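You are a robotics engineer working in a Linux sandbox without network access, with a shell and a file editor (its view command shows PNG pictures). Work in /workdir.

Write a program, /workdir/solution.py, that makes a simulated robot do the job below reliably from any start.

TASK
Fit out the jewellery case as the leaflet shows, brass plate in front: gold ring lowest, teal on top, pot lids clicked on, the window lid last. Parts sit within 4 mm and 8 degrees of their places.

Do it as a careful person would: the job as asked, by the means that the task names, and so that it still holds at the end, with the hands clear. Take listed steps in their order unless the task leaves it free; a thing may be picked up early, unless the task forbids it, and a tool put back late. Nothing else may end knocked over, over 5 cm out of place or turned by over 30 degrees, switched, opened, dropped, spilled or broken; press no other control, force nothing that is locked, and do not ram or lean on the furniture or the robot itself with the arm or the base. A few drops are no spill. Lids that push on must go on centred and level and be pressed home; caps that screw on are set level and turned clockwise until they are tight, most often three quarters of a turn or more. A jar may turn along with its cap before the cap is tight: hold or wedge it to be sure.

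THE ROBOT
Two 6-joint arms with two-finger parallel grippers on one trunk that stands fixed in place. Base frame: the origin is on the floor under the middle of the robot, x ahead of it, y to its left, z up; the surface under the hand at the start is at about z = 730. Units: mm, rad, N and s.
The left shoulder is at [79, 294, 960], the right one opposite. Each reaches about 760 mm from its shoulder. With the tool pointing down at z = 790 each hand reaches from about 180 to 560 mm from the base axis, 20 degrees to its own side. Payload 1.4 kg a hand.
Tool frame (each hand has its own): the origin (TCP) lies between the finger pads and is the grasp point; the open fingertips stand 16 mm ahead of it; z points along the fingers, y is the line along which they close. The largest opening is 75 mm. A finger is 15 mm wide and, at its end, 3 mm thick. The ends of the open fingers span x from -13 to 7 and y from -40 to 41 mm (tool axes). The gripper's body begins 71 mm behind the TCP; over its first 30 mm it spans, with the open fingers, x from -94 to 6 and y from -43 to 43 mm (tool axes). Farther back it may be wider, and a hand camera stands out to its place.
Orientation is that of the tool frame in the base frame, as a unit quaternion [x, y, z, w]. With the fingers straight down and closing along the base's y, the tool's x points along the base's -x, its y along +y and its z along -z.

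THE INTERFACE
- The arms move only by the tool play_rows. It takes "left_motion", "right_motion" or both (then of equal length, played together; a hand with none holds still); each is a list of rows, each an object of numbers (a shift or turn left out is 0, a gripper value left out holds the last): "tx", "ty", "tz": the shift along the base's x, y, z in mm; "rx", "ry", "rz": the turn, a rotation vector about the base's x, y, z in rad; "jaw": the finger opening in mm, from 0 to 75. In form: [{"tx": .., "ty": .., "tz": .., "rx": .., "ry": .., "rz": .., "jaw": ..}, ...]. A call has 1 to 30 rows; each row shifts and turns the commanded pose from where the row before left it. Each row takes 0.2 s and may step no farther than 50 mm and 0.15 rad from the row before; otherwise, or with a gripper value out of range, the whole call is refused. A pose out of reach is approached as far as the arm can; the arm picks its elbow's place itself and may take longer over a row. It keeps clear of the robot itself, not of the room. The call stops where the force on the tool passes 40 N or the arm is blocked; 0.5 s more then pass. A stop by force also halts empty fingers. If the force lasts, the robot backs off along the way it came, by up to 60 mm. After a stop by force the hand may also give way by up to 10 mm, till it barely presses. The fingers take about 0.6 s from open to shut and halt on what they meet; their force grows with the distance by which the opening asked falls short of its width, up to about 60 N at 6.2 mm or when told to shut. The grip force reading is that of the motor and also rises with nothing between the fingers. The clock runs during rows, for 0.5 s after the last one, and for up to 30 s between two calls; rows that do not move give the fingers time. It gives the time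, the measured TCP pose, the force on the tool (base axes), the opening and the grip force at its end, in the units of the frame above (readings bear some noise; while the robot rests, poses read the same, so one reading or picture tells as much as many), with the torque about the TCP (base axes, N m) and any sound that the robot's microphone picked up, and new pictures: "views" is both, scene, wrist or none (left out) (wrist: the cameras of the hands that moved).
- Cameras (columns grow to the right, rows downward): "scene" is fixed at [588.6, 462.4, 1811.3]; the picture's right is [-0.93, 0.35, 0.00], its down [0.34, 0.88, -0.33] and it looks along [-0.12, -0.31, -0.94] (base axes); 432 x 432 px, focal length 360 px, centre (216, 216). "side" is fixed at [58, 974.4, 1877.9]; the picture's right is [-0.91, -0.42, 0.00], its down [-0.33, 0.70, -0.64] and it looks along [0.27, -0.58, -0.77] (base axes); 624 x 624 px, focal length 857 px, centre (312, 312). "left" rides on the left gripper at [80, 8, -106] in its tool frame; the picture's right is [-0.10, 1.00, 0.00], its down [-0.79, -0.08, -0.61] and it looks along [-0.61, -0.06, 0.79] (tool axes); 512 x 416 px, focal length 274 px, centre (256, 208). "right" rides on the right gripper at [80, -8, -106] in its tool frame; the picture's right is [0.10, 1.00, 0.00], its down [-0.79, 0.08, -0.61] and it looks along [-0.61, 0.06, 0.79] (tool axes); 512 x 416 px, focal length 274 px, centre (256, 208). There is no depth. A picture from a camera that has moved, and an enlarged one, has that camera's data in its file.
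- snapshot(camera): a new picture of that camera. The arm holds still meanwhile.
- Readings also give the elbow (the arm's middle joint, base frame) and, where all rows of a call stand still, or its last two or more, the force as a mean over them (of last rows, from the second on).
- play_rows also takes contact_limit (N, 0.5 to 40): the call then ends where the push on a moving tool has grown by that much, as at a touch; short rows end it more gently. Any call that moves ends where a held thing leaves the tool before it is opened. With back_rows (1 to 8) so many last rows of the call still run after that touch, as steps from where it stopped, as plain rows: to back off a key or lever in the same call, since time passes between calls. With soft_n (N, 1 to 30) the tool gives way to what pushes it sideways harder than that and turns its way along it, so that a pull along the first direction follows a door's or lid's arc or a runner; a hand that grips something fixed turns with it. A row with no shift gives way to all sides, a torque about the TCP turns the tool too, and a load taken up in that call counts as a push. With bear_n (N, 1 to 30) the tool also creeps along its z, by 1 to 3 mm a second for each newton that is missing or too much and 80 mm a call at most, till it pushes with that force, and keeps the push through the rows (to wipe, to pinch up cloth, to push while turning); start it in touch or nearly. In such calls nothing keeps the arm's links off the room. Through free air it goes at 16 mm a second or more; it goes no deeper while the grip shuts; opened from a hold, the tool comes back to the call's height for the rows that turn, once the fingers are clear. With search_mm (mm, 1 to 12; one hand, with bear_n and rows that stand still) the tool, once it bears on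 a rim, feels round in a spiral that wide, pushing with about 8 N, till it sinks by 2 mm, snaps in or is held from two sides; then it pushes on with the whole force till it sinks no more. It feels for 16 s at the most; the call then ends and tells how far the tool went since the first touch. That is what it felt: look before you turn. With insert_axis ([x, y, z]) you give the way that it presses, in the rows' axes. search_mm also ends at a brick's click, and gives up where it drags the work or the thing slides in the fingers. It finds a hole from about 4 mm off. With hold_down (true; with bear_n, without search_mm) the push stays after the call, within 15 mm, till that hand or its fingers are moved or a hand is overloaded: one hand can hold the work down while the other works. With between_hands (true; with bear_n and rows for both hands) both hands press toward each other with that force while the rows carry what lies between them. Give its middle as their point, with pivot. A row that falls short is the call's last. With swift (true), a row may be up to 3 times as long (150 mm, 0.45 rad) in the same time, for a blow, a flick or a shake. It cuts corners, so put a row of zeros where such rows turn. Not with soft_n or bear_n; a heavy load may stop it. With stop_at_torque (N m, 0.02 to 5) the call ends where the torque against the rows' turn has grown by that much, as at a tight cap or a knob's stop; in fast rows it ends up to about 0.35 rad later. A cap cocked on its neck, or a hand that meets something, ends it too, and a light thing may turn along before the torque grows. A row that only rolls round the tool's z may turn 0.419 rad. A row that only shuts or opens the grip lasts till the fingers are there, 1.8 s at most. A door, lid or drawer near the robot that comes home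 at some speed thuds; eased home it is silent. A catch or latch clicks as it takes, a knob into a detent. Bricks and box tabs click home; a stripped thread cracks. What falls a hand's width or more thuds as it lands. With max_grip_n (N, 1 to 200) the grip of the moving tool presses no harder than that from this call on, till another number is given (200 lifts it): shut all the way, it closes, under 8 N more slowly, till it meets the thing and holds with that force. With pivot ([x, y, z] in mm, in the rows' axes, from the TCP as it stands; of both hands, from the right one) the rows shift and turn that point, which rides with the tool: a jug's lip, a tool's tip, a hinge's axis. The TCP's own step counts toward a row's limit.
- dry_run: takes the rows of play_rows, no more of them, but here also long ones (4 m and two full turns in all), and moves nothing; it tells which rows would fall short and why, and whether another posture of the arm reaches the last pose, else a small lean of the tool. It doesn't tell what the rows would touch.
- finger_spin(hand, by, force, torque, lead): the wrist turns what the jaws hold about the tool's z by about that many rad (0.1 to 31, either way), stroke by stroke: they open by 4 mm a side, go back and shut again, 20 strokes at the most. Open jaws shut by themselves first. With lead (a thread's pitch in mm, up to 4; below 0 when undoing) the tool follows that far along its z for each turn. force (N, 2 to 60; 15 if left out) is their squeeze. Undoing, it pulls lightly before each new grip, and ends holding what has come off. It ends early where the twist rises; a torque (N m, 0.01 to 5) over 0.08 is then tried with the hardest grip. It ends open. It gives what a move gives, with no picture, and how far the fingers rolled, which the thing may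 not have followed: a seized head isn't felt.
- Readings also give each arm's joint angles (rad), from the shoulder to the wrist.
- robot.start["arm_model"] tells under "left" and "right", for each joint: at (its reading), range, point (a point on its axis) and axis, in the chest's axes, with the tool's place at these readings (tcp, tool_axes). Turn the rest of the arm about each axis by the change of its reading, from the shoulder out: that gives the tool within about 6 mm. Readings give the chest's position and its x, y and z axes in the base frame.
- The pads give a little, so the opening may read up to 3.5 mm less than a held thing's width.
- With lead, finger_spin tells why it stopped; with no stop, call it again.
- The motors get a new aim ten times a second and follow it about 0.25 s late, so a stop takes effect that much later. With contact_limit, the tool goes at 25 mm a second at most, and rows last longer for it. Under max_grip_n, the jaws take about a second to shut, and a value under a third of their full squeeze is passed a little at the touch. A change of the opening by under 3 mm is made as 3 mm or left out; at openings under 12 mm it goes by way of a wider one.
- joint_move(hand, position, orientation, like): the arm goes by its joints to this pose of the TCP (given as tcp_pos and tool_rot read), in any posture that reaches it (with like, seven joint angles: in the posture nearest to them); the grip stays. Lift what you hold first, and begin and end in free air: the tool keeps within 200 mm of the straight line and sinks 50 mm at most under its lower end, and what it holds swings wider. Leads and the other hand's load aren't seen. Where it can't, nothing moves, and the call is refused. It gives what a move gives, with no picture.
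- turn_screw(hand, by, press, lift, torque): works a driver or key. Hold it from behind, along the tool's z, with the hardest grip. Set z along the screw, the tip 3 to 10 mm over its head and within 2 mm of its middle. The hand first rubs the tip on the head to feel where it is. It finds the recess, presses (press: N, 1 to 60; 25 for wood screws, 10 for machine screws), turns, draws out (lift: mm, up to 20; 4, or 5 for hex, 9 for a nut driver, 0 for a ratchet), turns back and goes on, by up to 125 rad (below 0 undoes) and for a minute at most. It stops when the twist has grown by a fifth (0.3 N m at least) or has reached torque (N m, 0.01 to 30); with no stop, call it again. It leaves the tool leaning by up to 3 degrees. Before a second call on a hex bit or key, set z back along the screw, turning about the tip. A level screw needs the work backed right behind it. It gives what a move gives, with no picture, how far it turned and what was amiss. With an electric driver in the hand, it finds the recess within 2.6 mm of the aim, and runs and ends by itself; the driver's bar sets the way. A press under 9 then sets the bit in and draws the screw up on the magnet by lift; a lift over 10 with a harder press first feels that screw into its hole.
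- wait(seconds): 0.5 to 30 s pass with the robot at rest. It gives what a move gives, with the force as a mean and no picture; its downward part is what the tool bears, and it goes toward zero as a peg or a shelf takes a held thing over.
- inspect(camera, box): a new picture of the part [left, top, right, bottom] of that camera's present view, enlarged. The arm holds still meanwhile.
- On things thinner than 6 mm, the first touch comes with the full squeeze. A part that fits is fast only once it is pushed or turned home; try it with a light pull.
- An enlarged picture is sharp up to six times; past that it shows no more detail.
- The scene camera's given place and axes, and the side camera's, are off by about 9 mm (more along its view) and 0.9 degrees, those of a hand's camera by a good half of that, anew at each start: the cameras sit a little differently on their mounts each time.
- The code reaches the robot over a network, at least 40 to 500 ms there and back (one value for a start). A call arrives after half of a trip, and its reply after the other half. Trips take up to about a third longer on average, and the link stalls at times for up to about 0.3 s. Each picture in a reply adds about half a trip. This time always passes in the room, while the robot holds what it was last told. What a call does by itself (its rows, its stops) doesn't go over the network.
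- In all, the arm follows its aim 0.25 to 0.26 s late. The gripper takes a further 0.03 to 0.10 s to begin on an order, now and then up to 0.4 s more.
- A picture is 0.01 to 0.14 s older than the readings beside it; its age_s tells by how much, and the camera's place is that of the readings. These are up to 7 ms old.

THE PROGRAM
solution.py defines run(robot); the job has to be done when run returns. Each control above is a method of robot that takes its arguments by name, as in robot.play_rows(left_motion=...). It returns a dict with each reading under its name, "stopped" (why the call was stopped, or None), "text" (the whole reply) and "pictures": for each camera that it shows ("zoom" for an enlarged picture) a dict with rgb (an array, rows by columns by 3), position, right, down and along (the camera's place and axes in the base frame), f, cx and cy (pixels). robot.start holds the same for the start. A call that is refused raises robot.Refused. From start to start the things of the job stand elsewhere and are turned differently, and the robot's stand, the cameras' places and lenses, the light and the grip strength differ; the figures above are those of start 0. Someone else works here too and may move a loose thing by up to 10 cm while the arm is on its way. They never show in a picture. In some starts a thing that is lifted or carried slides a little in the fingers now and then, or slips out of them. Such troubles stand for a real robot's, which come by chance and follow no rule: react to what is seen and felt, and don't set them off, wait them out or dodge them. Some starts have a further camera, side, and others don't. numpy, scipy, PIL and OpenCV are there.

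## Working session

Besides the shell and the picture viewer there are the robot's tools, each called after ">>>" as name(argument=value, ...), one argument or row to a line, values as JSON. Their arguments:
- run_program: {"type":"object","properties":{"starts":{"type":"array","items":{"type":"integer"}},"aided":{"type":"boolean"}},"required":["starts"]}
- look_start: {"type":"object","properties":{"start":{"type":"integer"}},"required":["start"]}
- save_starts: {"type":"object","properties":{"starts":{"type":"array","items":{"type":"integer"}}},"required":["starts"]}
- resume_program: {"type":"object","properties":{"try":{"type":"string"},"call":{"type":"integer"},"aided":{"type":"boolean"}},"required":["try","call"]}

Start 0 reads:
time: 0.0
left_tcp_pos: [343.3, 197.1, 964.0]
left_tool_rot: [0.005, 1.0, -0.004, 0.008]
left_force: [0.1, -0.1, 0.8]
left_ft_torque: [-0.03, -0.05, -0.02]
left_finger_gap: 74.9
left_gripper_force: 0.1
left_joint angles: [0.305, 0.257, 0.0, 1.595, 1.272, 1.569, 0.293]
left_elbow: [143.1, 273.7, 1215.1]
right_tcp_pos: [316.1, -109.6, 964.8]
right_tool_rot: [-0.008, 1.0, 0.0, 0.008]
right_force: [-0.2, 0.1, 0.2]
right_ft_torque: [0.0, 0.0, 0.02]
right_finger_gap: 74.9
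right_gripper_force: 0.0
right_joint angles: [0.571, 0.309, 0.0, 1.525, 1.293, 1.58, 0.555]
right_elbow: [143.9, -246.0, 1210.9]
chest position: [0.0, -0.1, 959.9]
chest axes: [[1.0, -0.0004, 0.0], [0.0004, 1.0, 0.0], [0.0, 0.0, 1.0]]
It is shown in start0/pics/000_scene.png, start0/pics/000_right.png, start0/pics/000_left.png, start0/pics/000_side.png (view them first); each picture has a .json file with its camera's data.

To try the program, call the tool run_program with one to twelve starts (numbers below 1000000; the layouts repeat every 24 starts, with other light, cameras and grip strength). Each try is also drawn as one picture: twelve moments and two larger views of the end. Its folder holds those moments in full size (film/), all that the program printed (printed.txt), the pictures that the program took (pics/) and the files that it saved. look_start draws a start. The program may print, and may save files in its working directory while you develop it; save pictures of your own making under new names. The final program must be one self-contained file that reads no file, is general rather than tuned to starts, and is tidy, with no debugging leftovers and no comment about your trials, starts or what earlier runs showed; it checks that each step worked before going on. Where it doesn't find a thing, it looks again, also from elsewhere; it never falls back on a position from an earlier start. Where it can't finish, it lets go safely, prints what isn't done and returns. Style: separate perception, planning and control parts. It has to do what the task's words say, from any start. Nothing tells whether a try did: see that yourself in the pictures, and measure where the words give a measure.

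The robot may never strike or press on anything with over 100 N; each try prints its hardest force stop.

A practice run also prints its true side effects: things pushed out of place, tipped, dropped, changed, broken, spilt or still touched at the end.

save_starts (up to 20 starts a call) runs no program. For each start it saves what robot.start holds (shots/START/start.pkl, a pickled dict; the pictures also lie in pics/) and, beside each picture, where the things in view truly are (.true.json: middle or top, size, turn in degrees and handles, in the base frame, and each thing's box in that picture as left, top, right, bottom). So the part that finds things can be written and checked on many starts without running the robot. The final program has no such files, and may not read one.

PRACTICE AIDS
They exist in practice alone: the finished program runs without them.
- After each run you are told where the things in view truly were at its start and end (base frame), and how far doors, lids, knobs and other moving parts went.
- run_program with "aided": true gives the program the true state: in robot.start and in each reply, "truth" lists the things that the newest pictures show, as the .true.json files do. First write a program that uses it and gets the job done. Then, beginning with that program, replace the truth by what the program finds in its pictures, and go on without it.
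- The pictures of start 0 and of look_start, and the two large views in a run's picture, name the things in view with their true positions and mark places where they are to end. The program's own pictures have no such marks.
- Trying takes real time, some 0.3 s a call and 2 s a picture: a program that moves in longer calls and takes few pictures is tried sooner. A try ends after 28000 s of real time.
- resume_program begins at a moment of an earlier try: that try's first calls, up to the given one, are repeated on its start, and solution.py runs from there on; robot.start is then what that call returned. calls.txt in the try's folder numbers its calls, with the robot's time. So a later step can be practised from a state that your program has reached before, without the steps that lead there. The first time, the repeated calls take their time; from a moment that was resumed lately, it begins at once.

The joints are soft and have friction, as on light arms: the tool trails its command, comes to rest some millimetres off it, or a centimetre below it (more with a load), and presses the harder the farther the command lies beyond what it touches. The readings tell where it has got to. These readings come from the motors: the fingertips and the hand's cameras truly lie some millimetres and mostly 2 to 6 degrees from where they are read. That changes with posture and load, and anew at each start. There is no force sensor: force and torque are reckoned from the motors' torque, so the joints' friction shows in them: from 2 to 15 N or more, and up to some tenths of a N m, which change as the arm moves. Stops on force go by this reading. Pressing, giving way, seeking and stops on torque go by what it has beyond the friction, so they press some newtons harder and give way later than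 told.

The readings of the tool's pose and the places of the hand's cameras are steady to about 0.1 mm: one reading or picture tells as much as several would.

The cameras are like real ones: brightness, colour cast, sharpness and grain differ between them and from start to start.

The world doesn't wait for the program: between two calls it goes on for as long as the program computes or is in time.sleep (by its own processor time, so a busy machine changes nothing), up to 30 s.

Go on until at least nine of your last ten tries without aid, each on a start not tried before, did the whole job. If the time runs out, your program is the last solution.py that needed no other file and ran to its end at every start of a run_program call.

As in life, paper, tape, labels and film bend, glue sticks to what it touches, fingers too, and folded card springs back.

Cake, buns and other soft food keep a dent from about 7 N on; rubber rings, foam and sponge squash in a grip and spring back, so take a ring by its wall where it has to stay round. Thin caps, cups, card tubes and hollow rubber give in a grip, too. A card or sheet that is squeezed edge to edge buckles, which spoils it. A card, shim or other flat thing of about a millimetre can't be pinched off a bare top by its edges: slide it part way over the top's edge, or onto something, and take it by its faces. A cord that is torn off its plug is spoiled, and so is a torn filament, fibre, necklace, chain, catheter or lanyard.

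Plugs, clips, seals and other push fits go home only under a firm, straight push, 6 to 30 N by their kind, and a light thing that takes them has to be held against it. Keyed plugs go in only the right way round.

```bash
cd /workdir; ls -laR . | head -50; cat start0/pics/*.json; nproc; free -g; python3 -c "import cv2, scipy, numpy, sys; print(cv2.__version__, scipy.__version__, numpy.__version__, sys.version)"; pip list 2>/dev/null
```

```text
.:
total 16
drwxr-xr-x  4 agent agent 4096 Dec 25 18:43 .
drwxr-xr-x 22 root  root  4096 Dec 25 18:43 ..
drwxr-xr-x  2 agent agent 4096 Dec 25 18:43 pics
drwxr-xr-x  3 agent agent 4096 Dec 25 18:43 start0

./pics:
total 8
drwxr-xr-x 2 agent agent 4096 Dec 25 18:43 .
drwxr-xr-x 4 agent agent 4096 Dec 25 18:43 ..

./start0:
total 12
drwxr-xr-x 3 agent agent 4096 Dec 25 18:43 .
drwxr-xr-x 4 agent agent 4096 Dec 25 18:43 ..
drwxr-xr-x 2 agent agent 4096 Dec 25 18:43 pics

./start0/pics:
total 1572
drwxr-xr-x 2 agent agent   4096 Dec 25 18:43 .
drwxr-xr-x 3 agent agent   4096 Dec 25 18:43 ..
-rw-r--r-- 1 agent agent    194 Jan  1  1970 000_left.json
-rw-r--r-- 1 agent agent 302134 Jan  1  1970 000_left.png
-rw-r--r-- 1 agent agent    197 Jan  1  1970 000_right.json
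-rw-r--r-- 1 agent agent 309307 Jan  1  1970 000_right.png
-rw-r--r-- 1 agent agent    195 Jan  1  1970 000_scene.json
-rw-r--r-- 1 agent agent 340036 Jan  1  1970 000_scene.png
-rw-r--r-- 1 agent agent    196 Jan  1  1970 000_side.json
-rw-r--r-- 1 agent agent 623565 Jan  1  1970 000_side.png
{"position": [262.4, 206.4, 1068.8], "right": [0.1093, 0.994, -0.0055], "down": [0.7757, -0.0818, 0.6257], "along": [0.6216, -0.0726, -0.78], "f": 274.1, "cx": 256.0, "cy": 208.0, "age_s": 0.03}{"position": [236.2, -118.4, 1068.7], "right": [-0.1125, 0.9937, -0.0017], "down": [0.7754, 0.0888, 0.6251], "along": [0.6214, 0.0689, -0.7805], "f": 274.1, "cx": 256.0, "cy": 208.0, "age_s": 0.03}{"position": [588.6, 462.4, 1811.3], "right": [-0.9349, 0.3548, 0.0], "down": [0.3352, 0.8833, -0.3277], "along": [-0.1163, -0.3064, -0.9448], "f": 359.6, "cx": 216.0, "cy": 216.0, "age_s": 0.03}{"position": [58.0, 974.4, 1877.9], "right": [-0.9058, -0.4238, 0.0], "down": [-0.3253, 0.6953, -0.6409], "along": [0.2716, -0.5805, -0.7676], "f": 857.2, "cx": 312.0, "cy": 312.0, "age_s": 0.024}2
               total        used        free      shared  buff/cache   available
Mem:               3           0           3           0           0           3
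Swap:              0           0           0
4.12.0 1.16.1 2.3.5 3.13.15 (main, Aug  5 2026, 12:25:43) [GCC 15.3.0]
```

View /workdir/start0/pics/000_scene.png

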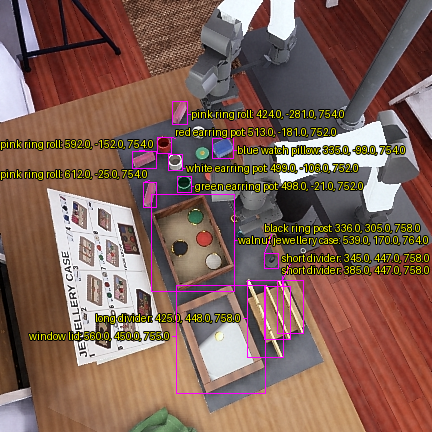

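View /workdir/start0/pics/000_side.png

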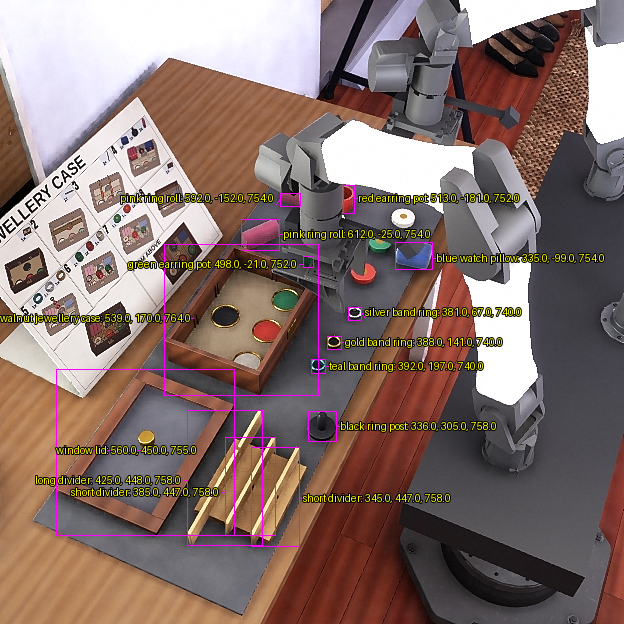

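View /workdir/start0/pics/000_left.png

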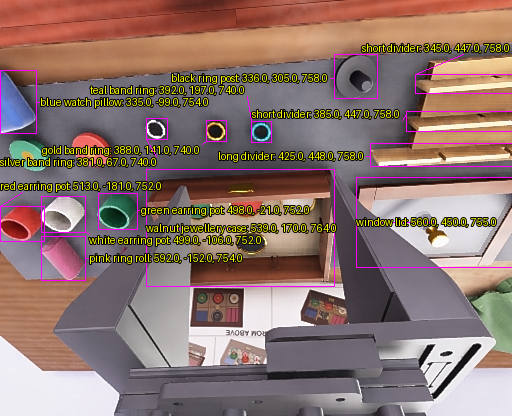

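View /workdir/start0/pics/000_right.png

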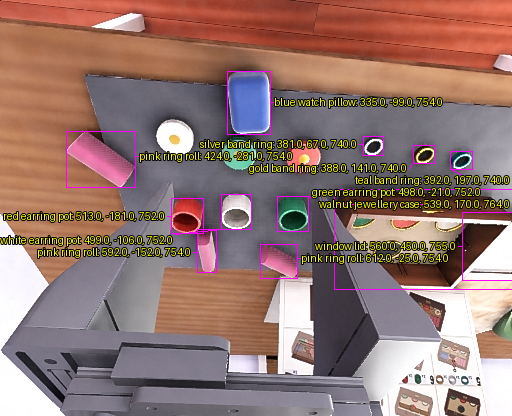

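>>> save_starts(
  starts=[0,1,2,3,4,5,6,7,8,9,10,11,12,13,14,15,16,17,18,19],
)

```text
shots/0: start.pkl, pics/000_scene.true.json, pics/000_right.true.json, pics/000_left.true.json, pics/000_side.true.json
shots/1: start.pkl, pics/000_scene.true.json, pics/000_right.true.json, pics/000_left.true.json, pics/000_side.true.json
shots/2: start.pkl, pics/000_scene.true.json, pics/000_right.true.json, pics/000_left.true.json, pics/000_side.true.json
shots/3: start.pkl, pics/000_scene.true.json, pics/000_right.true.json, pics/000_left.true.json, pics/000_side.true.json
shots/4: start.pkl, pics/000_scene.true.json, pics/000_right.true.json, pics/000_left.true.json, pics/000_side.true.json
shots/5: start.pkl, pics/000_scene.true.json, pics/000_right.true.json, pics/000_left.true.json, pics/000_side.true.json
shots/6: start.pkl, pics/000_scene.true.json, pics/000_right.true.json, pics/000_left.true.json, pics/000_side.true.json
shots/7: start.pkl, pics/000_scene.true.json, pics/000_right.true.json, pics/000_left.true.json, pics/000_side.true.json
shots/8: start.pkl, pics/000_scene.true.json, pics/000_right.true.json, pics/000_left.true.json, pics/000_side.true.json
shots/9: start.pkl, pics/000_scene.true.json, pics/000_right.true.json, pics/000_left.true.json, pics/000_side.true.json
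shots/10: start.pkl, pics/000_scene.true.json, pics/000_right.true.json, pics/000_left.true.json, pics/000_side.true.json
shots/11: start.pkl, pics/000_scene.true.json, pics/000_right.true.json, pics/000_left.true.json, pics/000_side.true.json
shots/12: start.pkl, pics/000_scene.true.json, pics/000_right.true.json, pics/000_left.true.json, pics/000_side.true.json
shots/13: start.pkl, pics/000_scene.true.json, pics/000_right.true.json, pics/000_left.true.json, pics/000_side.true.json
shots/14: start.pkl, pics/000_scene.true.json, pics/000_right.true.json, pics/000_left.true.json, pics/000_side.true.json
shots/15: start.pkl, pics/000_scene.true.json, pics/000_right.true.json, pics/000_left.true.json, pics/000_side.true.json
shots/16: start.pkl, pics/000_scene.true.json, pics/000_right.true.json, pics/000_left.true.json, pics/000_side.true.json
shots/17: start.pkl, pics/000_scene.true.json, pics/000_right.true.json, pics/000_left.true.json, pics/000_side.true.json
shots/18: start.pkl, pics/000_scene.true.json, pics/000_right.true.json, pics/000_left.true.json, pics/000_side.true.json
shots/19: start.pkl, pics/000_scene.true.json, pics/000_right.true.json, pics/000_left.true.json, pics/000_side.true.json
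```

>>> save_starts(
  starts=[20,21,22,23],
)

```text
shots/20: start.pkl, pics/000_scene.true.json, pics/000_right.true.json, pics/000_left.true.json, pics/000_side.true.json
shots/21: start.pkl, pics/000_scene.true.json, pics/000_right.true.json, pics/000_left.true.json, pics/000_side.true.json
shots/22: start.pkl, pics/000_scene.true.json, pics/000_right.true.json, pics/000_left.true.json, pics/000_side.true.json
shots/23: start.pkl, pics/000_scene.true.json, pics/000_right.true.json, pics/000_left.true.json, pics/000_side.true.json
```

```bash
cd /workdir; ls shots/0/pics shots/5/pics; cat shots/0/pics/000_scene.true.json; python3 -c "
import pickle
d=pickle.load(open('shots/0/start.pkl','rb'))
for k,v in d.items():
    if k=='pictures':
        for c,p in v.items(): print(c,{a:(b if a!='rgb' else b.shape) for a,b in p.items()})
    else: print(k,v)
"
```

```text
shots/0/pics:
000_left.json
000_left.png
000_left.true.json
000_right.json
000_right.png
000_right.true.json
000_scene.json
000_scene.png
000_scene.true.json
000_side.json
000_side.png
000_side.true.json

shots/5/pics:
000_left.json
000_left.png
000_left.true.json
000_right.json
000_right.png
000_right.true.json
000_scene.json
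000_scene.png
000_scene.true.json
000_side.json
000_side.png
000_side.true.json
{"time_s": 0.0, "things": [{"name": "walnut jewellery case", "centre": [539.0, 170.0, 764.0], "size": [240.0, 172.0, 56.0], "yaw": -89.0, "tilt": 0, "foot_top_z": [736.0, 792.0], "box": [151, 194, 234, 291]}, {"name": "long divider", "centre": [425.0, 448.0, 758.0], "size": [223.0, 5.0, 34.0], "yaw": -89.0, "tilt": 0, "foot_top_z": [741.0, 775.0], "box": [247, 280, 283, 357]}, {"name": "short divider", "centre": [385.0, 447.0, 758.0], "size": [153.0, 5.0, 34.0], "yaw": -89.0, "tilt": 0, "foot_top_z": [741.0, 775.0], "box": [264, 286, 290, 339]}, {"name": "short divider", "centre": [345.0, 447.0, 758.0], "size": [153.0, 5.0, 34.0], "yaw": -89.0, "tilt": 0, "foot_top_z": [741.0, 775.0], "box": [277, 280, 303, 333]}, {"name": "pink ring roll", "centre": [424.0, -281.0, 754.0], "size": [21.0, 71.0, 36.0], "yaw": 137.0, "tilt": 0, "foot_top_z": [736.0, 772.0], "box": [172, 101, 187, 124]}, {"name": "pink ring roll", "centre": [612.0, -25.0, 754.0], "size": [21.0, 71.0, 36.0], "yaw": 148.0, "tilt": 0, "foot_top_z": [736.0, 772.0], "box": [143, 182, 156, 207]}, {"name": "pink ring roll", "centre": [592.0, -152.0, 754.0], "size": [21.0, 71.0, 36.0], "yaw": -84.0, "tilt": 0, "foot_top_z": [736.0, 772.0], "box": [132, 151, 156, 168]}, {"name": "blue watch pillow", "centre": [335.0, -99.0, 754.0], "size": [62.0, 44.0, 36.0], "yaw": -171.0, "tilt": 0, "foot_top_z": [736.0, 772.0], "box": [212, 138, 233, 158]}, {"name": "black ring post", "centre": [336.0, 305.0, 758.0], "size": [44.0, 44.0, 44.0], "yaw": -35.0, "tilt": 0, "foot_top_z": [736.0, 780.0], "box": [264, 253, 278, 268]}, {"name": "gold band ring", "centre": [388.0, 141.0, 740.0], "size": [24.0, 24.0, 9.0], "yaw": 149.0, "tilt": 0, "foot_top_z":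 [736.0, 745.0]}, {"name": "silver band ring", "centre": [381.0, 67.0, 740.0], "size": [24.0, 24.0, 9.0], "yaw": -89.0, "tilt": 0, "foot_top_z": [736.0, 745.0]}, {"name": "teal band ring", "centre": [392.0, 197.0, 740.0], "size": [24.0, 24.0, 9.0], "yaw": 89.0, "tilt": 0, "foot_top_z": [736.0, 745.0]}, {"name": "white earring pot", "centre": [499.0, -106.0, 752.0], "size": [44.0, 44.0, 32.0], "yaw": -89.0, "tilt": 0, "foot_top_z": [736.0, 768.0], "box": [168, 154, 182, 170]}, {"name": "red earring pot", "centre": [513.0, -181.0, 752.0], "size": [44.0, 44.0, 32.0], "yaw": 179.0, "tilt": 0, "foot_top_z": [736.0, 768.0], "box": [157, 137, 171, 153]}, {"name": "green earring pot", "centre": [498.0, -21.0, 752.0], "size": [44.0, 44.0, 32.0], "yaw": -89.0, "tilt": 0, "foot_top_z": [736.0, 768.0], "box": [177, 176, 191, 192]}, {"name": "window lid", "centre": [560.0, 450.0, 755.0], "size": [240.0, 170.0, 39.0], "yaw": -89.0, "tilt": 0, "foot_top_z": [736.0, 775.0], "box": [176, 285, 265, 393]}]}stopped None
text time: 0.0
left_tcp_pos: [343.3, 197.1, 964.0]
left_tool_rot: [0.005, 1.0, -0.004, 0.008]
left_force: [0.1, -0.1, 0.8]
left_ft_torque: [-0.03, -0.05, -0.02]
left_finger_gap: 74.9
left_gripper_force: 0.1
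left_joint angles: [0.305, 0.257, 0.0, 1.595, 1.272, 1.569, 0.293]
left_elbow: [143.1, 273.7, 1215.1]
right_tcp_pos: [316.1, -109.6, 964.8]
right_tool_rot: [-0.008, 1.0, 0.0, 0.008]
right_force: [-0.2, 0.1, 0.2]
right_ft_torque: [0.0, 0.0, 0.02]
right_finger_gap: 74.9
right_gripper_force: 0.0
right_joint angles: [0.571, 0.309, 0.0, 1.525, 1.293, 1.58, 0.555]
right_elbow: [143.9, -246.0, 1210.9]
chest position: [0.0, -0.1, 959.9]
chest axes: [[1.0, -0.0004, 0.0], [0.0004, 1.0, 0.0], [0.0, 0.0, 1.0]]
time 0.0
left_tcp_pos [343.3, 197.1, 964.0]
left_tool_rot [0.005, 1.0, -0.004, 0.008]
left_force [0.1, -0.1, 0.8]
left_ft_torque [-0.03, -0.05, -0.02]
left_finger_gap 74.9
left_gripper_force 0.1
left_joint angles [0.305, 0.257, 0.0, 1.595, 1.272, 1.569, 0.293]
left_elbow [143.1, 273.7, 1215.1]
right_tcp_pos [316.1, -109.6, 964.8]
right_tool_rot [-0.008, 1.0, 0.0, 0.008]
right_force [-0.2, 0.1, 0.2]
right_ft_torque [0.0, 0.0, 0.02]
right_finger_gap 74.9
right_gripper_force 0.0
right_joint angles [0.571, 0.309, 0.0, 1.525, 1.293, 1.58, 0.555]
right_elbow [143.9, -246.0, 1210.9]
chest position [0.0, -0.1, 959.9]
chest axes [[1.0, -0.0004, 0.0], [0.0004, 1.0, 0.0], [0.0, 0.0, 1.0]]
scene {'position': array([ 588.6,  462.4, 1811.3]), 'right': array([-0.9349,  0.3548,  0.    ]), 'down': array([ 0.3352,  0.8833, -0.3277]), 'along': array([-0.1163, -0.3064, -0.9448]), 'f': 359.6, 'cx': 216.0, 'cy': 216.0, 'age_s': 0.03, 'rgb': (432, 432, 3)}
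right {'position': array([ 236.2, -118.4, 1068.7]), 'right': array([-0.1125,  0.9937, -0.0017]), 'down': array([0.7754, 0.0888, 0.6251]), 'along': array([ 0.6214,  0.0689, -0.7805]), 'f': 274.1, 'cx': 256.0, 'cy': 208.0, 'age_s': 0.03, 'rgb': (416, 512, 3)}
left {'position': array([ 262.4,  206.4, 1068.8]), 'right': array([ 0.1093,  0.994 , -0.0055]), 'down': array([ 0.7757, -0.0818,  0.6257]), 'along': array([ 0.6216, -0.0726, -0.78  ]), 'f': 274.1, 'cx': 256.0, 'cy': 208.0, 'age_s': 0.03, 'rgb': (416, 512, 3)}
side {'position': array([  58. ,  974.4, 1877.9]), 'right': array([-0.9058, -0.4238,  0.    ]), 'down': array([-0.3253,  0.6953, -0.6409]), 'along': array([ 0.2716, -0.5805, -0.7676]), 'f': 857.2, 'cx': 312.0, 'cy': 312.0, 'age_s': 0.024, 'rgb': (624, 624, 3)}
arm_model {'left': {'at': [0.30473, 0.25621, 0.0, 1.59593, 1.27182, 1.5687, 0.29391], 'range': [[-2.58309, 3.01942], [-1.53589, 2.05949], [0.0, 0.0], [0.03491, 3.05433], [-1.53589, 1.53589], [0.03491, 3.10669], [-2.05949, 2.05949]], 'point': [[60.0, 300.0, -40.9], [79.1, 294.0, 0.0], [79.1, 294.0, 0.0], [142.9, 273.9, 255.4], [383.3, 198.3, 245.0], [422.2, 186.0, 171.7], [385.1, 197.6, 135.7]], 'axis': [[0.0, 0.0, -1.0], [0.3001, 0.9539, 0.0], [0.0, 0.0, 0.0], [0.3001, 0.9539, 0.0], [0.3001, 0.9539, 0.0], [0.9538, -0.3, 0.0175], [-0.016, 0.0072, 0.9998]], 'slides': [False, False, False, False, False, False, False], 'tcp': [343.2, 197.2, 4.0], 'tool_axes': [[-0.9998, 0.0109, -0.0161], [0.011, 0.9999, -0.007], [0.016, -0.0072, -0.9998]]}, 'right': {'at': [0.5716, 0.3091, 0.0, 1.52507, 1.29381, 1.57952, 0.55536], 'range': [[-2.58309, 3.01942], [-1.53589, 2.05949], [0.0, 0.0], [0.03491, 3.05433], [-1.53589, 1.53589], [0.03491, 3.10669], [-2.05949, 2.05949]], 'point': [[60.0, -300.0, -40.9], [76.8, -289.2, 0.0],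 [76.8, -289.2, 0.0], [144.4, -245.7, 251.5], [356.5, -109.3, 245.6], [390.5, -87.4, 172.2], [357.9, -108.8, 136.3]], 'axis': [[0.0, 0.0, 1.0], [-0.541, 0.8411, 0.0], [0.0, 0.0, 0.0], [-0.541, 0.8411, 0.0], [-0.541, 0.8411, 0.0], [-0.841, -0.5409, -0.0136], [0.0161, 0.0, -0.9999]], 'slides': [False, False, False, False, False, False, False], 'tcp': [316.0, -109.5, 4.6], 'tool_axes': [[-0.9997, -0.0161, -0.0161], [-0.0161, 0.9999, -0.0003], [0.0161, 0.0, -0.9999]]}}
```

```bash
cd /workdir; mkdir -p tmp; cat > tmp/sheet.py <<'E'
import pickle, numpy as np, cv2, json, os
for s in range(24):
    d=pickle.load(open(f'shots/{s}/start.pkl','rb'))
    print(s, [k for k in ('scene','side','left','right') if k in d], d['left_tcp_pos'], d['right_tcp_pos'], d['scene']['position'], d['scene']['rgb'].shape, d['scene']['f'], d['left']['f'], d['left']['rgb'].shape, d.get('side',{}).get('position'))
for g in range(2):
    ims=[]
    for s in range(g*12,g*12+12):
        d=pickle.load(open(f'shots/{s}/start.pkl','rb'))
        im=cv2.resize(d['scene']['rgb'],(432,432)).copy()
        cv2.putText(im,str(s),(5,25),0,1,(255,255,0),2)
        ims.append(im)
    sh=np.vstack([np.hstack(ims[i*4:i*4+4]) for i in range(3)])
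    cv2.imwrite(f'tmp/scene{g}.png',sh[:,:,::-1])
E
python3 tmp/sheet.py
```

```text
Traceback (most recent call last):
  File "/workdir/tmp/sheet.py", line 4, in <module>
    print(s, [k for k in ('scene','side','left','right') if k in d], d['left_tcp_pos'], d['right_tcp_pos'], d['scene']['position'], d['scene']['rgb'].shape, d['scene']['f'], d['left']['f'], d['left']['rgb'].shape, d.get('side',{}).get('position'))
                                                                                                            ~^^^^^^^^^
KeyError: 'scene'
```

View /workdir/tmp/scene0.png

```text
The path /workdir/tmp/scene0.png does not exist. Please provide a valid path.
```

View /workdir/tmp/scene1.png

```text
The path /workdir/tmp/scene1.png does not exist. Please provide a valid path.
```

```bash
cd /workdir; cat > tmp/sheet.py <<'E'
import pickle, numpy as np, cv2, json, os
for s in range(24):
    d=pickle.load(open(f'shots/{s}/start.pkl','rb'))
    p=d['pictures']
    print(s, list(p), d['left_tcp_pos'], d['right_tcp_pos'], p['scene']['position'], p['scene']['rgb'].shape, p['scene']['f'], p['left']['f'], p['left']['rgb'].shape, p.get('side',{}).get('position'), d['chest position'])
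for g in range(2):
    ims=[]
    for s in range(g*12,g*12+12):
        d=pickle.load(open(f'shots/{s}/start.pkl','rb'))['pictures']
        im=cv2.resize(d['scene']['rgb'],(432,432)).copy()
        cv2.putText(im,str(s),(5,25),0,1,(255,255,0),2)
        ims.append(im)
    sh=np.vstack([np.hstack(ims[i*4:i*4+4]) for i in range(3)])
    cv2.imwrite(f'tmp/scene{g}.png',sh[:,:,::-1])
E
python3 tmp/sheet.py
```

```text
0 ['scene', 'right', 'left', 'side'] [343.3, 197.1, 964.0] [316.1, -109.6, 964.8] [ 588.6  462.4 1811.3] (432, 432, 3) 359.6 274.1 (416, 512, 3) [  58.   974.4 1877.9] [0.0, -0.1, 959.9]
1 ['scene', 'right', 'left', 'side'] [266.2, 48.4, 990.6] [317.3, -233.2, 963.8] [ 664.3  255.8 2188. ] (432, 432, 3) 574.9 274.1 (416, 512, 3) [ 139.9 1009.3 1709.2] [0.0, -0.0, 960.1]
2 ['scene', 'right', 'left', 'side'] [329.1, 224.0, 991.7] [320.8, -83.3, 965.1] [  77.1  375.5 1792.2] (432, 432, 3) 416.1 274.1 (416, 512, 3) [  26.  1266.6 1588.1] [-0.0, -0.0, 960.2]
3 ['scene', 'right', 'left', 'side'] [266.7, 54.1, 1002.2] [368.4, -202.8, 963.8] [  51.6 1155.7 1558.4] (432, 432, 3) 593.5 274.1 (416, 512, 3) [ 768.1  766.3 1387.8] [-0.0, 0.1, 960.0]
4 ['scene', 'right', 'left', 'side'] [278.2, 429.0, 961.1] [322.2, -227.9, 1017.8] [ 149.3  310.7 1816.9] (432, 432, 3) 441.0 274.1 (416, 512, 3) [ 859.8  879.2 1828.9] [0.2, 0.1, 959.8]
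5 ['scene', 'right', 'left', 'side'] [308.9, 125.4, 964.3] [256.0, -468.7, 960.7] [ 577.3  180.5 1919.3] (432, 432, 3) 442.4 274.1 (416, 512, 3) [ 323.1  890.  1450.7] [-0.2, -0.1, 959.9]
6 ['scene', 'right', 'left', 'side'] [283.9, 427.1, 961.6] [330.9, -219.6, 998.2] [ 224.4  221.5 1856.9] (432, 432, 3) 452.9 274.1 (416, 512, 3) [ 787.4  788.3 1397.2] [0.1, -0.1, 960.3]
7 ['scene', 'right', 'left', 'side'] [310.0, 131.9, 989.9] [309.5, -122.0, 994.6] [ 134.4  307.8 1862.3] (432, 432, 3) 446.6 274.1 (416, 512, 3) [ 145.5  864.4 1545.6] [0.1, 0.1, 960.0]
8 ['scene', 'right', 'left', 'side'] [324.2, 93.3, 964.8] [335.9, -209.5, 963.5] [ 175.   244.  1827.7] (432, 432, 3) 436.1 274.1 (416, 512, 3) [ -21.7 1105.8 1554.1] [-0.1, -0.1, 960.0]
9 ['scene', 'right', 'left', 'side'] [273.9, 442.2, 963.4] [294.5, -154.1, 987.3] [ 833.7 -585.1 1880.7] (432, 432, 3) 587.9 274.1 (416, 512, 3) [-272.  -930.9 2174.9] [-0.0, 0.0, 960.0]
10 ['scene', 'right', 'left', 'side'] [274.6, 441.5, 962.3] [302.0, -141.1, 964.3] [ 937.2  824.8 1175.4] (432, 432, 3) 434.3 274.1 (416, 512, 3) [ -29.   821.3 1905.4] [-0.1, -0.1, 960.0]
11 ['scene', 'right', 'left', 'side'] [322.3, 227.6, 963.9] [295.4, -404.3, 960.6] [  76.  -224.9 1857.5] (432, 432, 3) 512.0 274.1 (416, 512, 3) [ 740.5  699.2 1642.9] [0.1, 0.1, 960.1]
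12 ['scene', 'right', 'left', 'side'] [257.8, 98.2, 1010.8] [324.4, -227.5, 963.9] [ 543.4  400.5 2185.6] (432, 432, 3) 522.5 274.1 (416, 512, 3) [  37.4 1178.1 1599.3] [0.3, 0.1, 960.2]
13 ['scene', 'right', 'left', 'side'] [303.2, 138.7, 963.4] [251.1, -471.7, 1019.9] [  14.3 -161.3 2210.2] (432, 432, 3) 593.5 274.1 (416, 512, 3) [ 503.1 -829.2 1465.9] [-0.0, -0.1, 960.1]
14 ['scene', 'right', 'left', 'side'] [305.6, 143.3, 964.7] [348.7, -182.3, 964.7] [ 102.5  241.5 1814.6] (432, 432, 3) 416.3 274.1 (416, 512, 3) [  78.6 1128.  1647.8] [-0.0, -0.0, 960.1]
15 ['scene', 'right', 'left', 'side'] [280.1, 189.1, 1009.9] [267.3, -68.6, 963.6] [ 578.7  414.9 1823.8] (432, 432, 3) 357.4 274.1 (416, 512, 3) [  13.5 -537.6 1950.7] [-0.2, 0.1, 960.1]
16 ['scene', 'right', 'left', 'side'] [269.0, 64.7, 965.2] [318.6, -239.6, 1000.9] [ 159.   167.6 1812.1] (432, 432, 3) 403.6 274.1 (416, 512, 3) [ 891.1  871.2 1734.1] [-0.1, -0.1, 960.0]
17 ['scene', 'right', 'left', 'side'] [274.4, 439.6, 960.9] [325.8, -221.5, 1011.1] [ 239.4  208.6 1853.6] (432, 432, 3) 371.0 274.1 (416, 512, 3) [ -33.1 1168.7 2148.3] [0.0, 0.1, 960.0]
18 ['scene', 'right', 'left', 'side'] [323.6, 222.5, 964.1] [290.9, -409.4, 959.4] [ 173.6 -236.3 1871.6] (432, 432, 3) 562.8 274.1 (416, 512, 3) [ 648.3 -704.1 1486.4] [-0.0, -0.1, 960.0]
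19 ['scene', 'right', 'left', 'side'] [350.2, 189.6, 963.8] [262.6, -461.2, 961.5] [ 658.   126.  1910.8] (432, 432, 3) 482.2 274.1 (416, 512, 3) [ 251.1 -622.8 1672.7] [0.0, 0.1, 960.1]
20 ['scene', 'right', 'left', 'side'] [302.2, 142.7, 995.7] [316.3, -108.9, 964.1] [ 646.4  172.1 1864.5] (432, 432, 3) 441.7 274.1 (416, 512, 3) [ 233.1  884.7 1521.9] [-0.0, -0.1, 960.0]
21 ['scene', 'right', 'left', 'side'] [324.4, 87.4, 966.2] [324.7, -239.4, 1009.9] [-132.7  304.8 2136.3] (432, 432, 3) 593.5 274.1 (416, 512, 3) [ 503.7  843.6 1462.9] [-0.0, -0.0, 959.9]
22 ['scene', 'right', 'left', 'side'] [302.4, 151.7, 1013.3] [300.2, -143.7, 990.7] [ 635.8   10.4 1829.8] (432, 432, 3) 491.7 274.1 (416, 512, 3) [   4.3 1124.3 1589.7] [0.0, 0.2, 960.0]
23 ['scene', 'right', 'left', 'side'] [303.5, 140.5, 962.7] [318.5, -94.7, 965.1] [ 684.7  137.7 1831.2] (432, 432, 3) 411.0 274.1 (416, 512, 3) [ 242.2  710.7 1661.1] [0.0, -0.0, 960.0]
```

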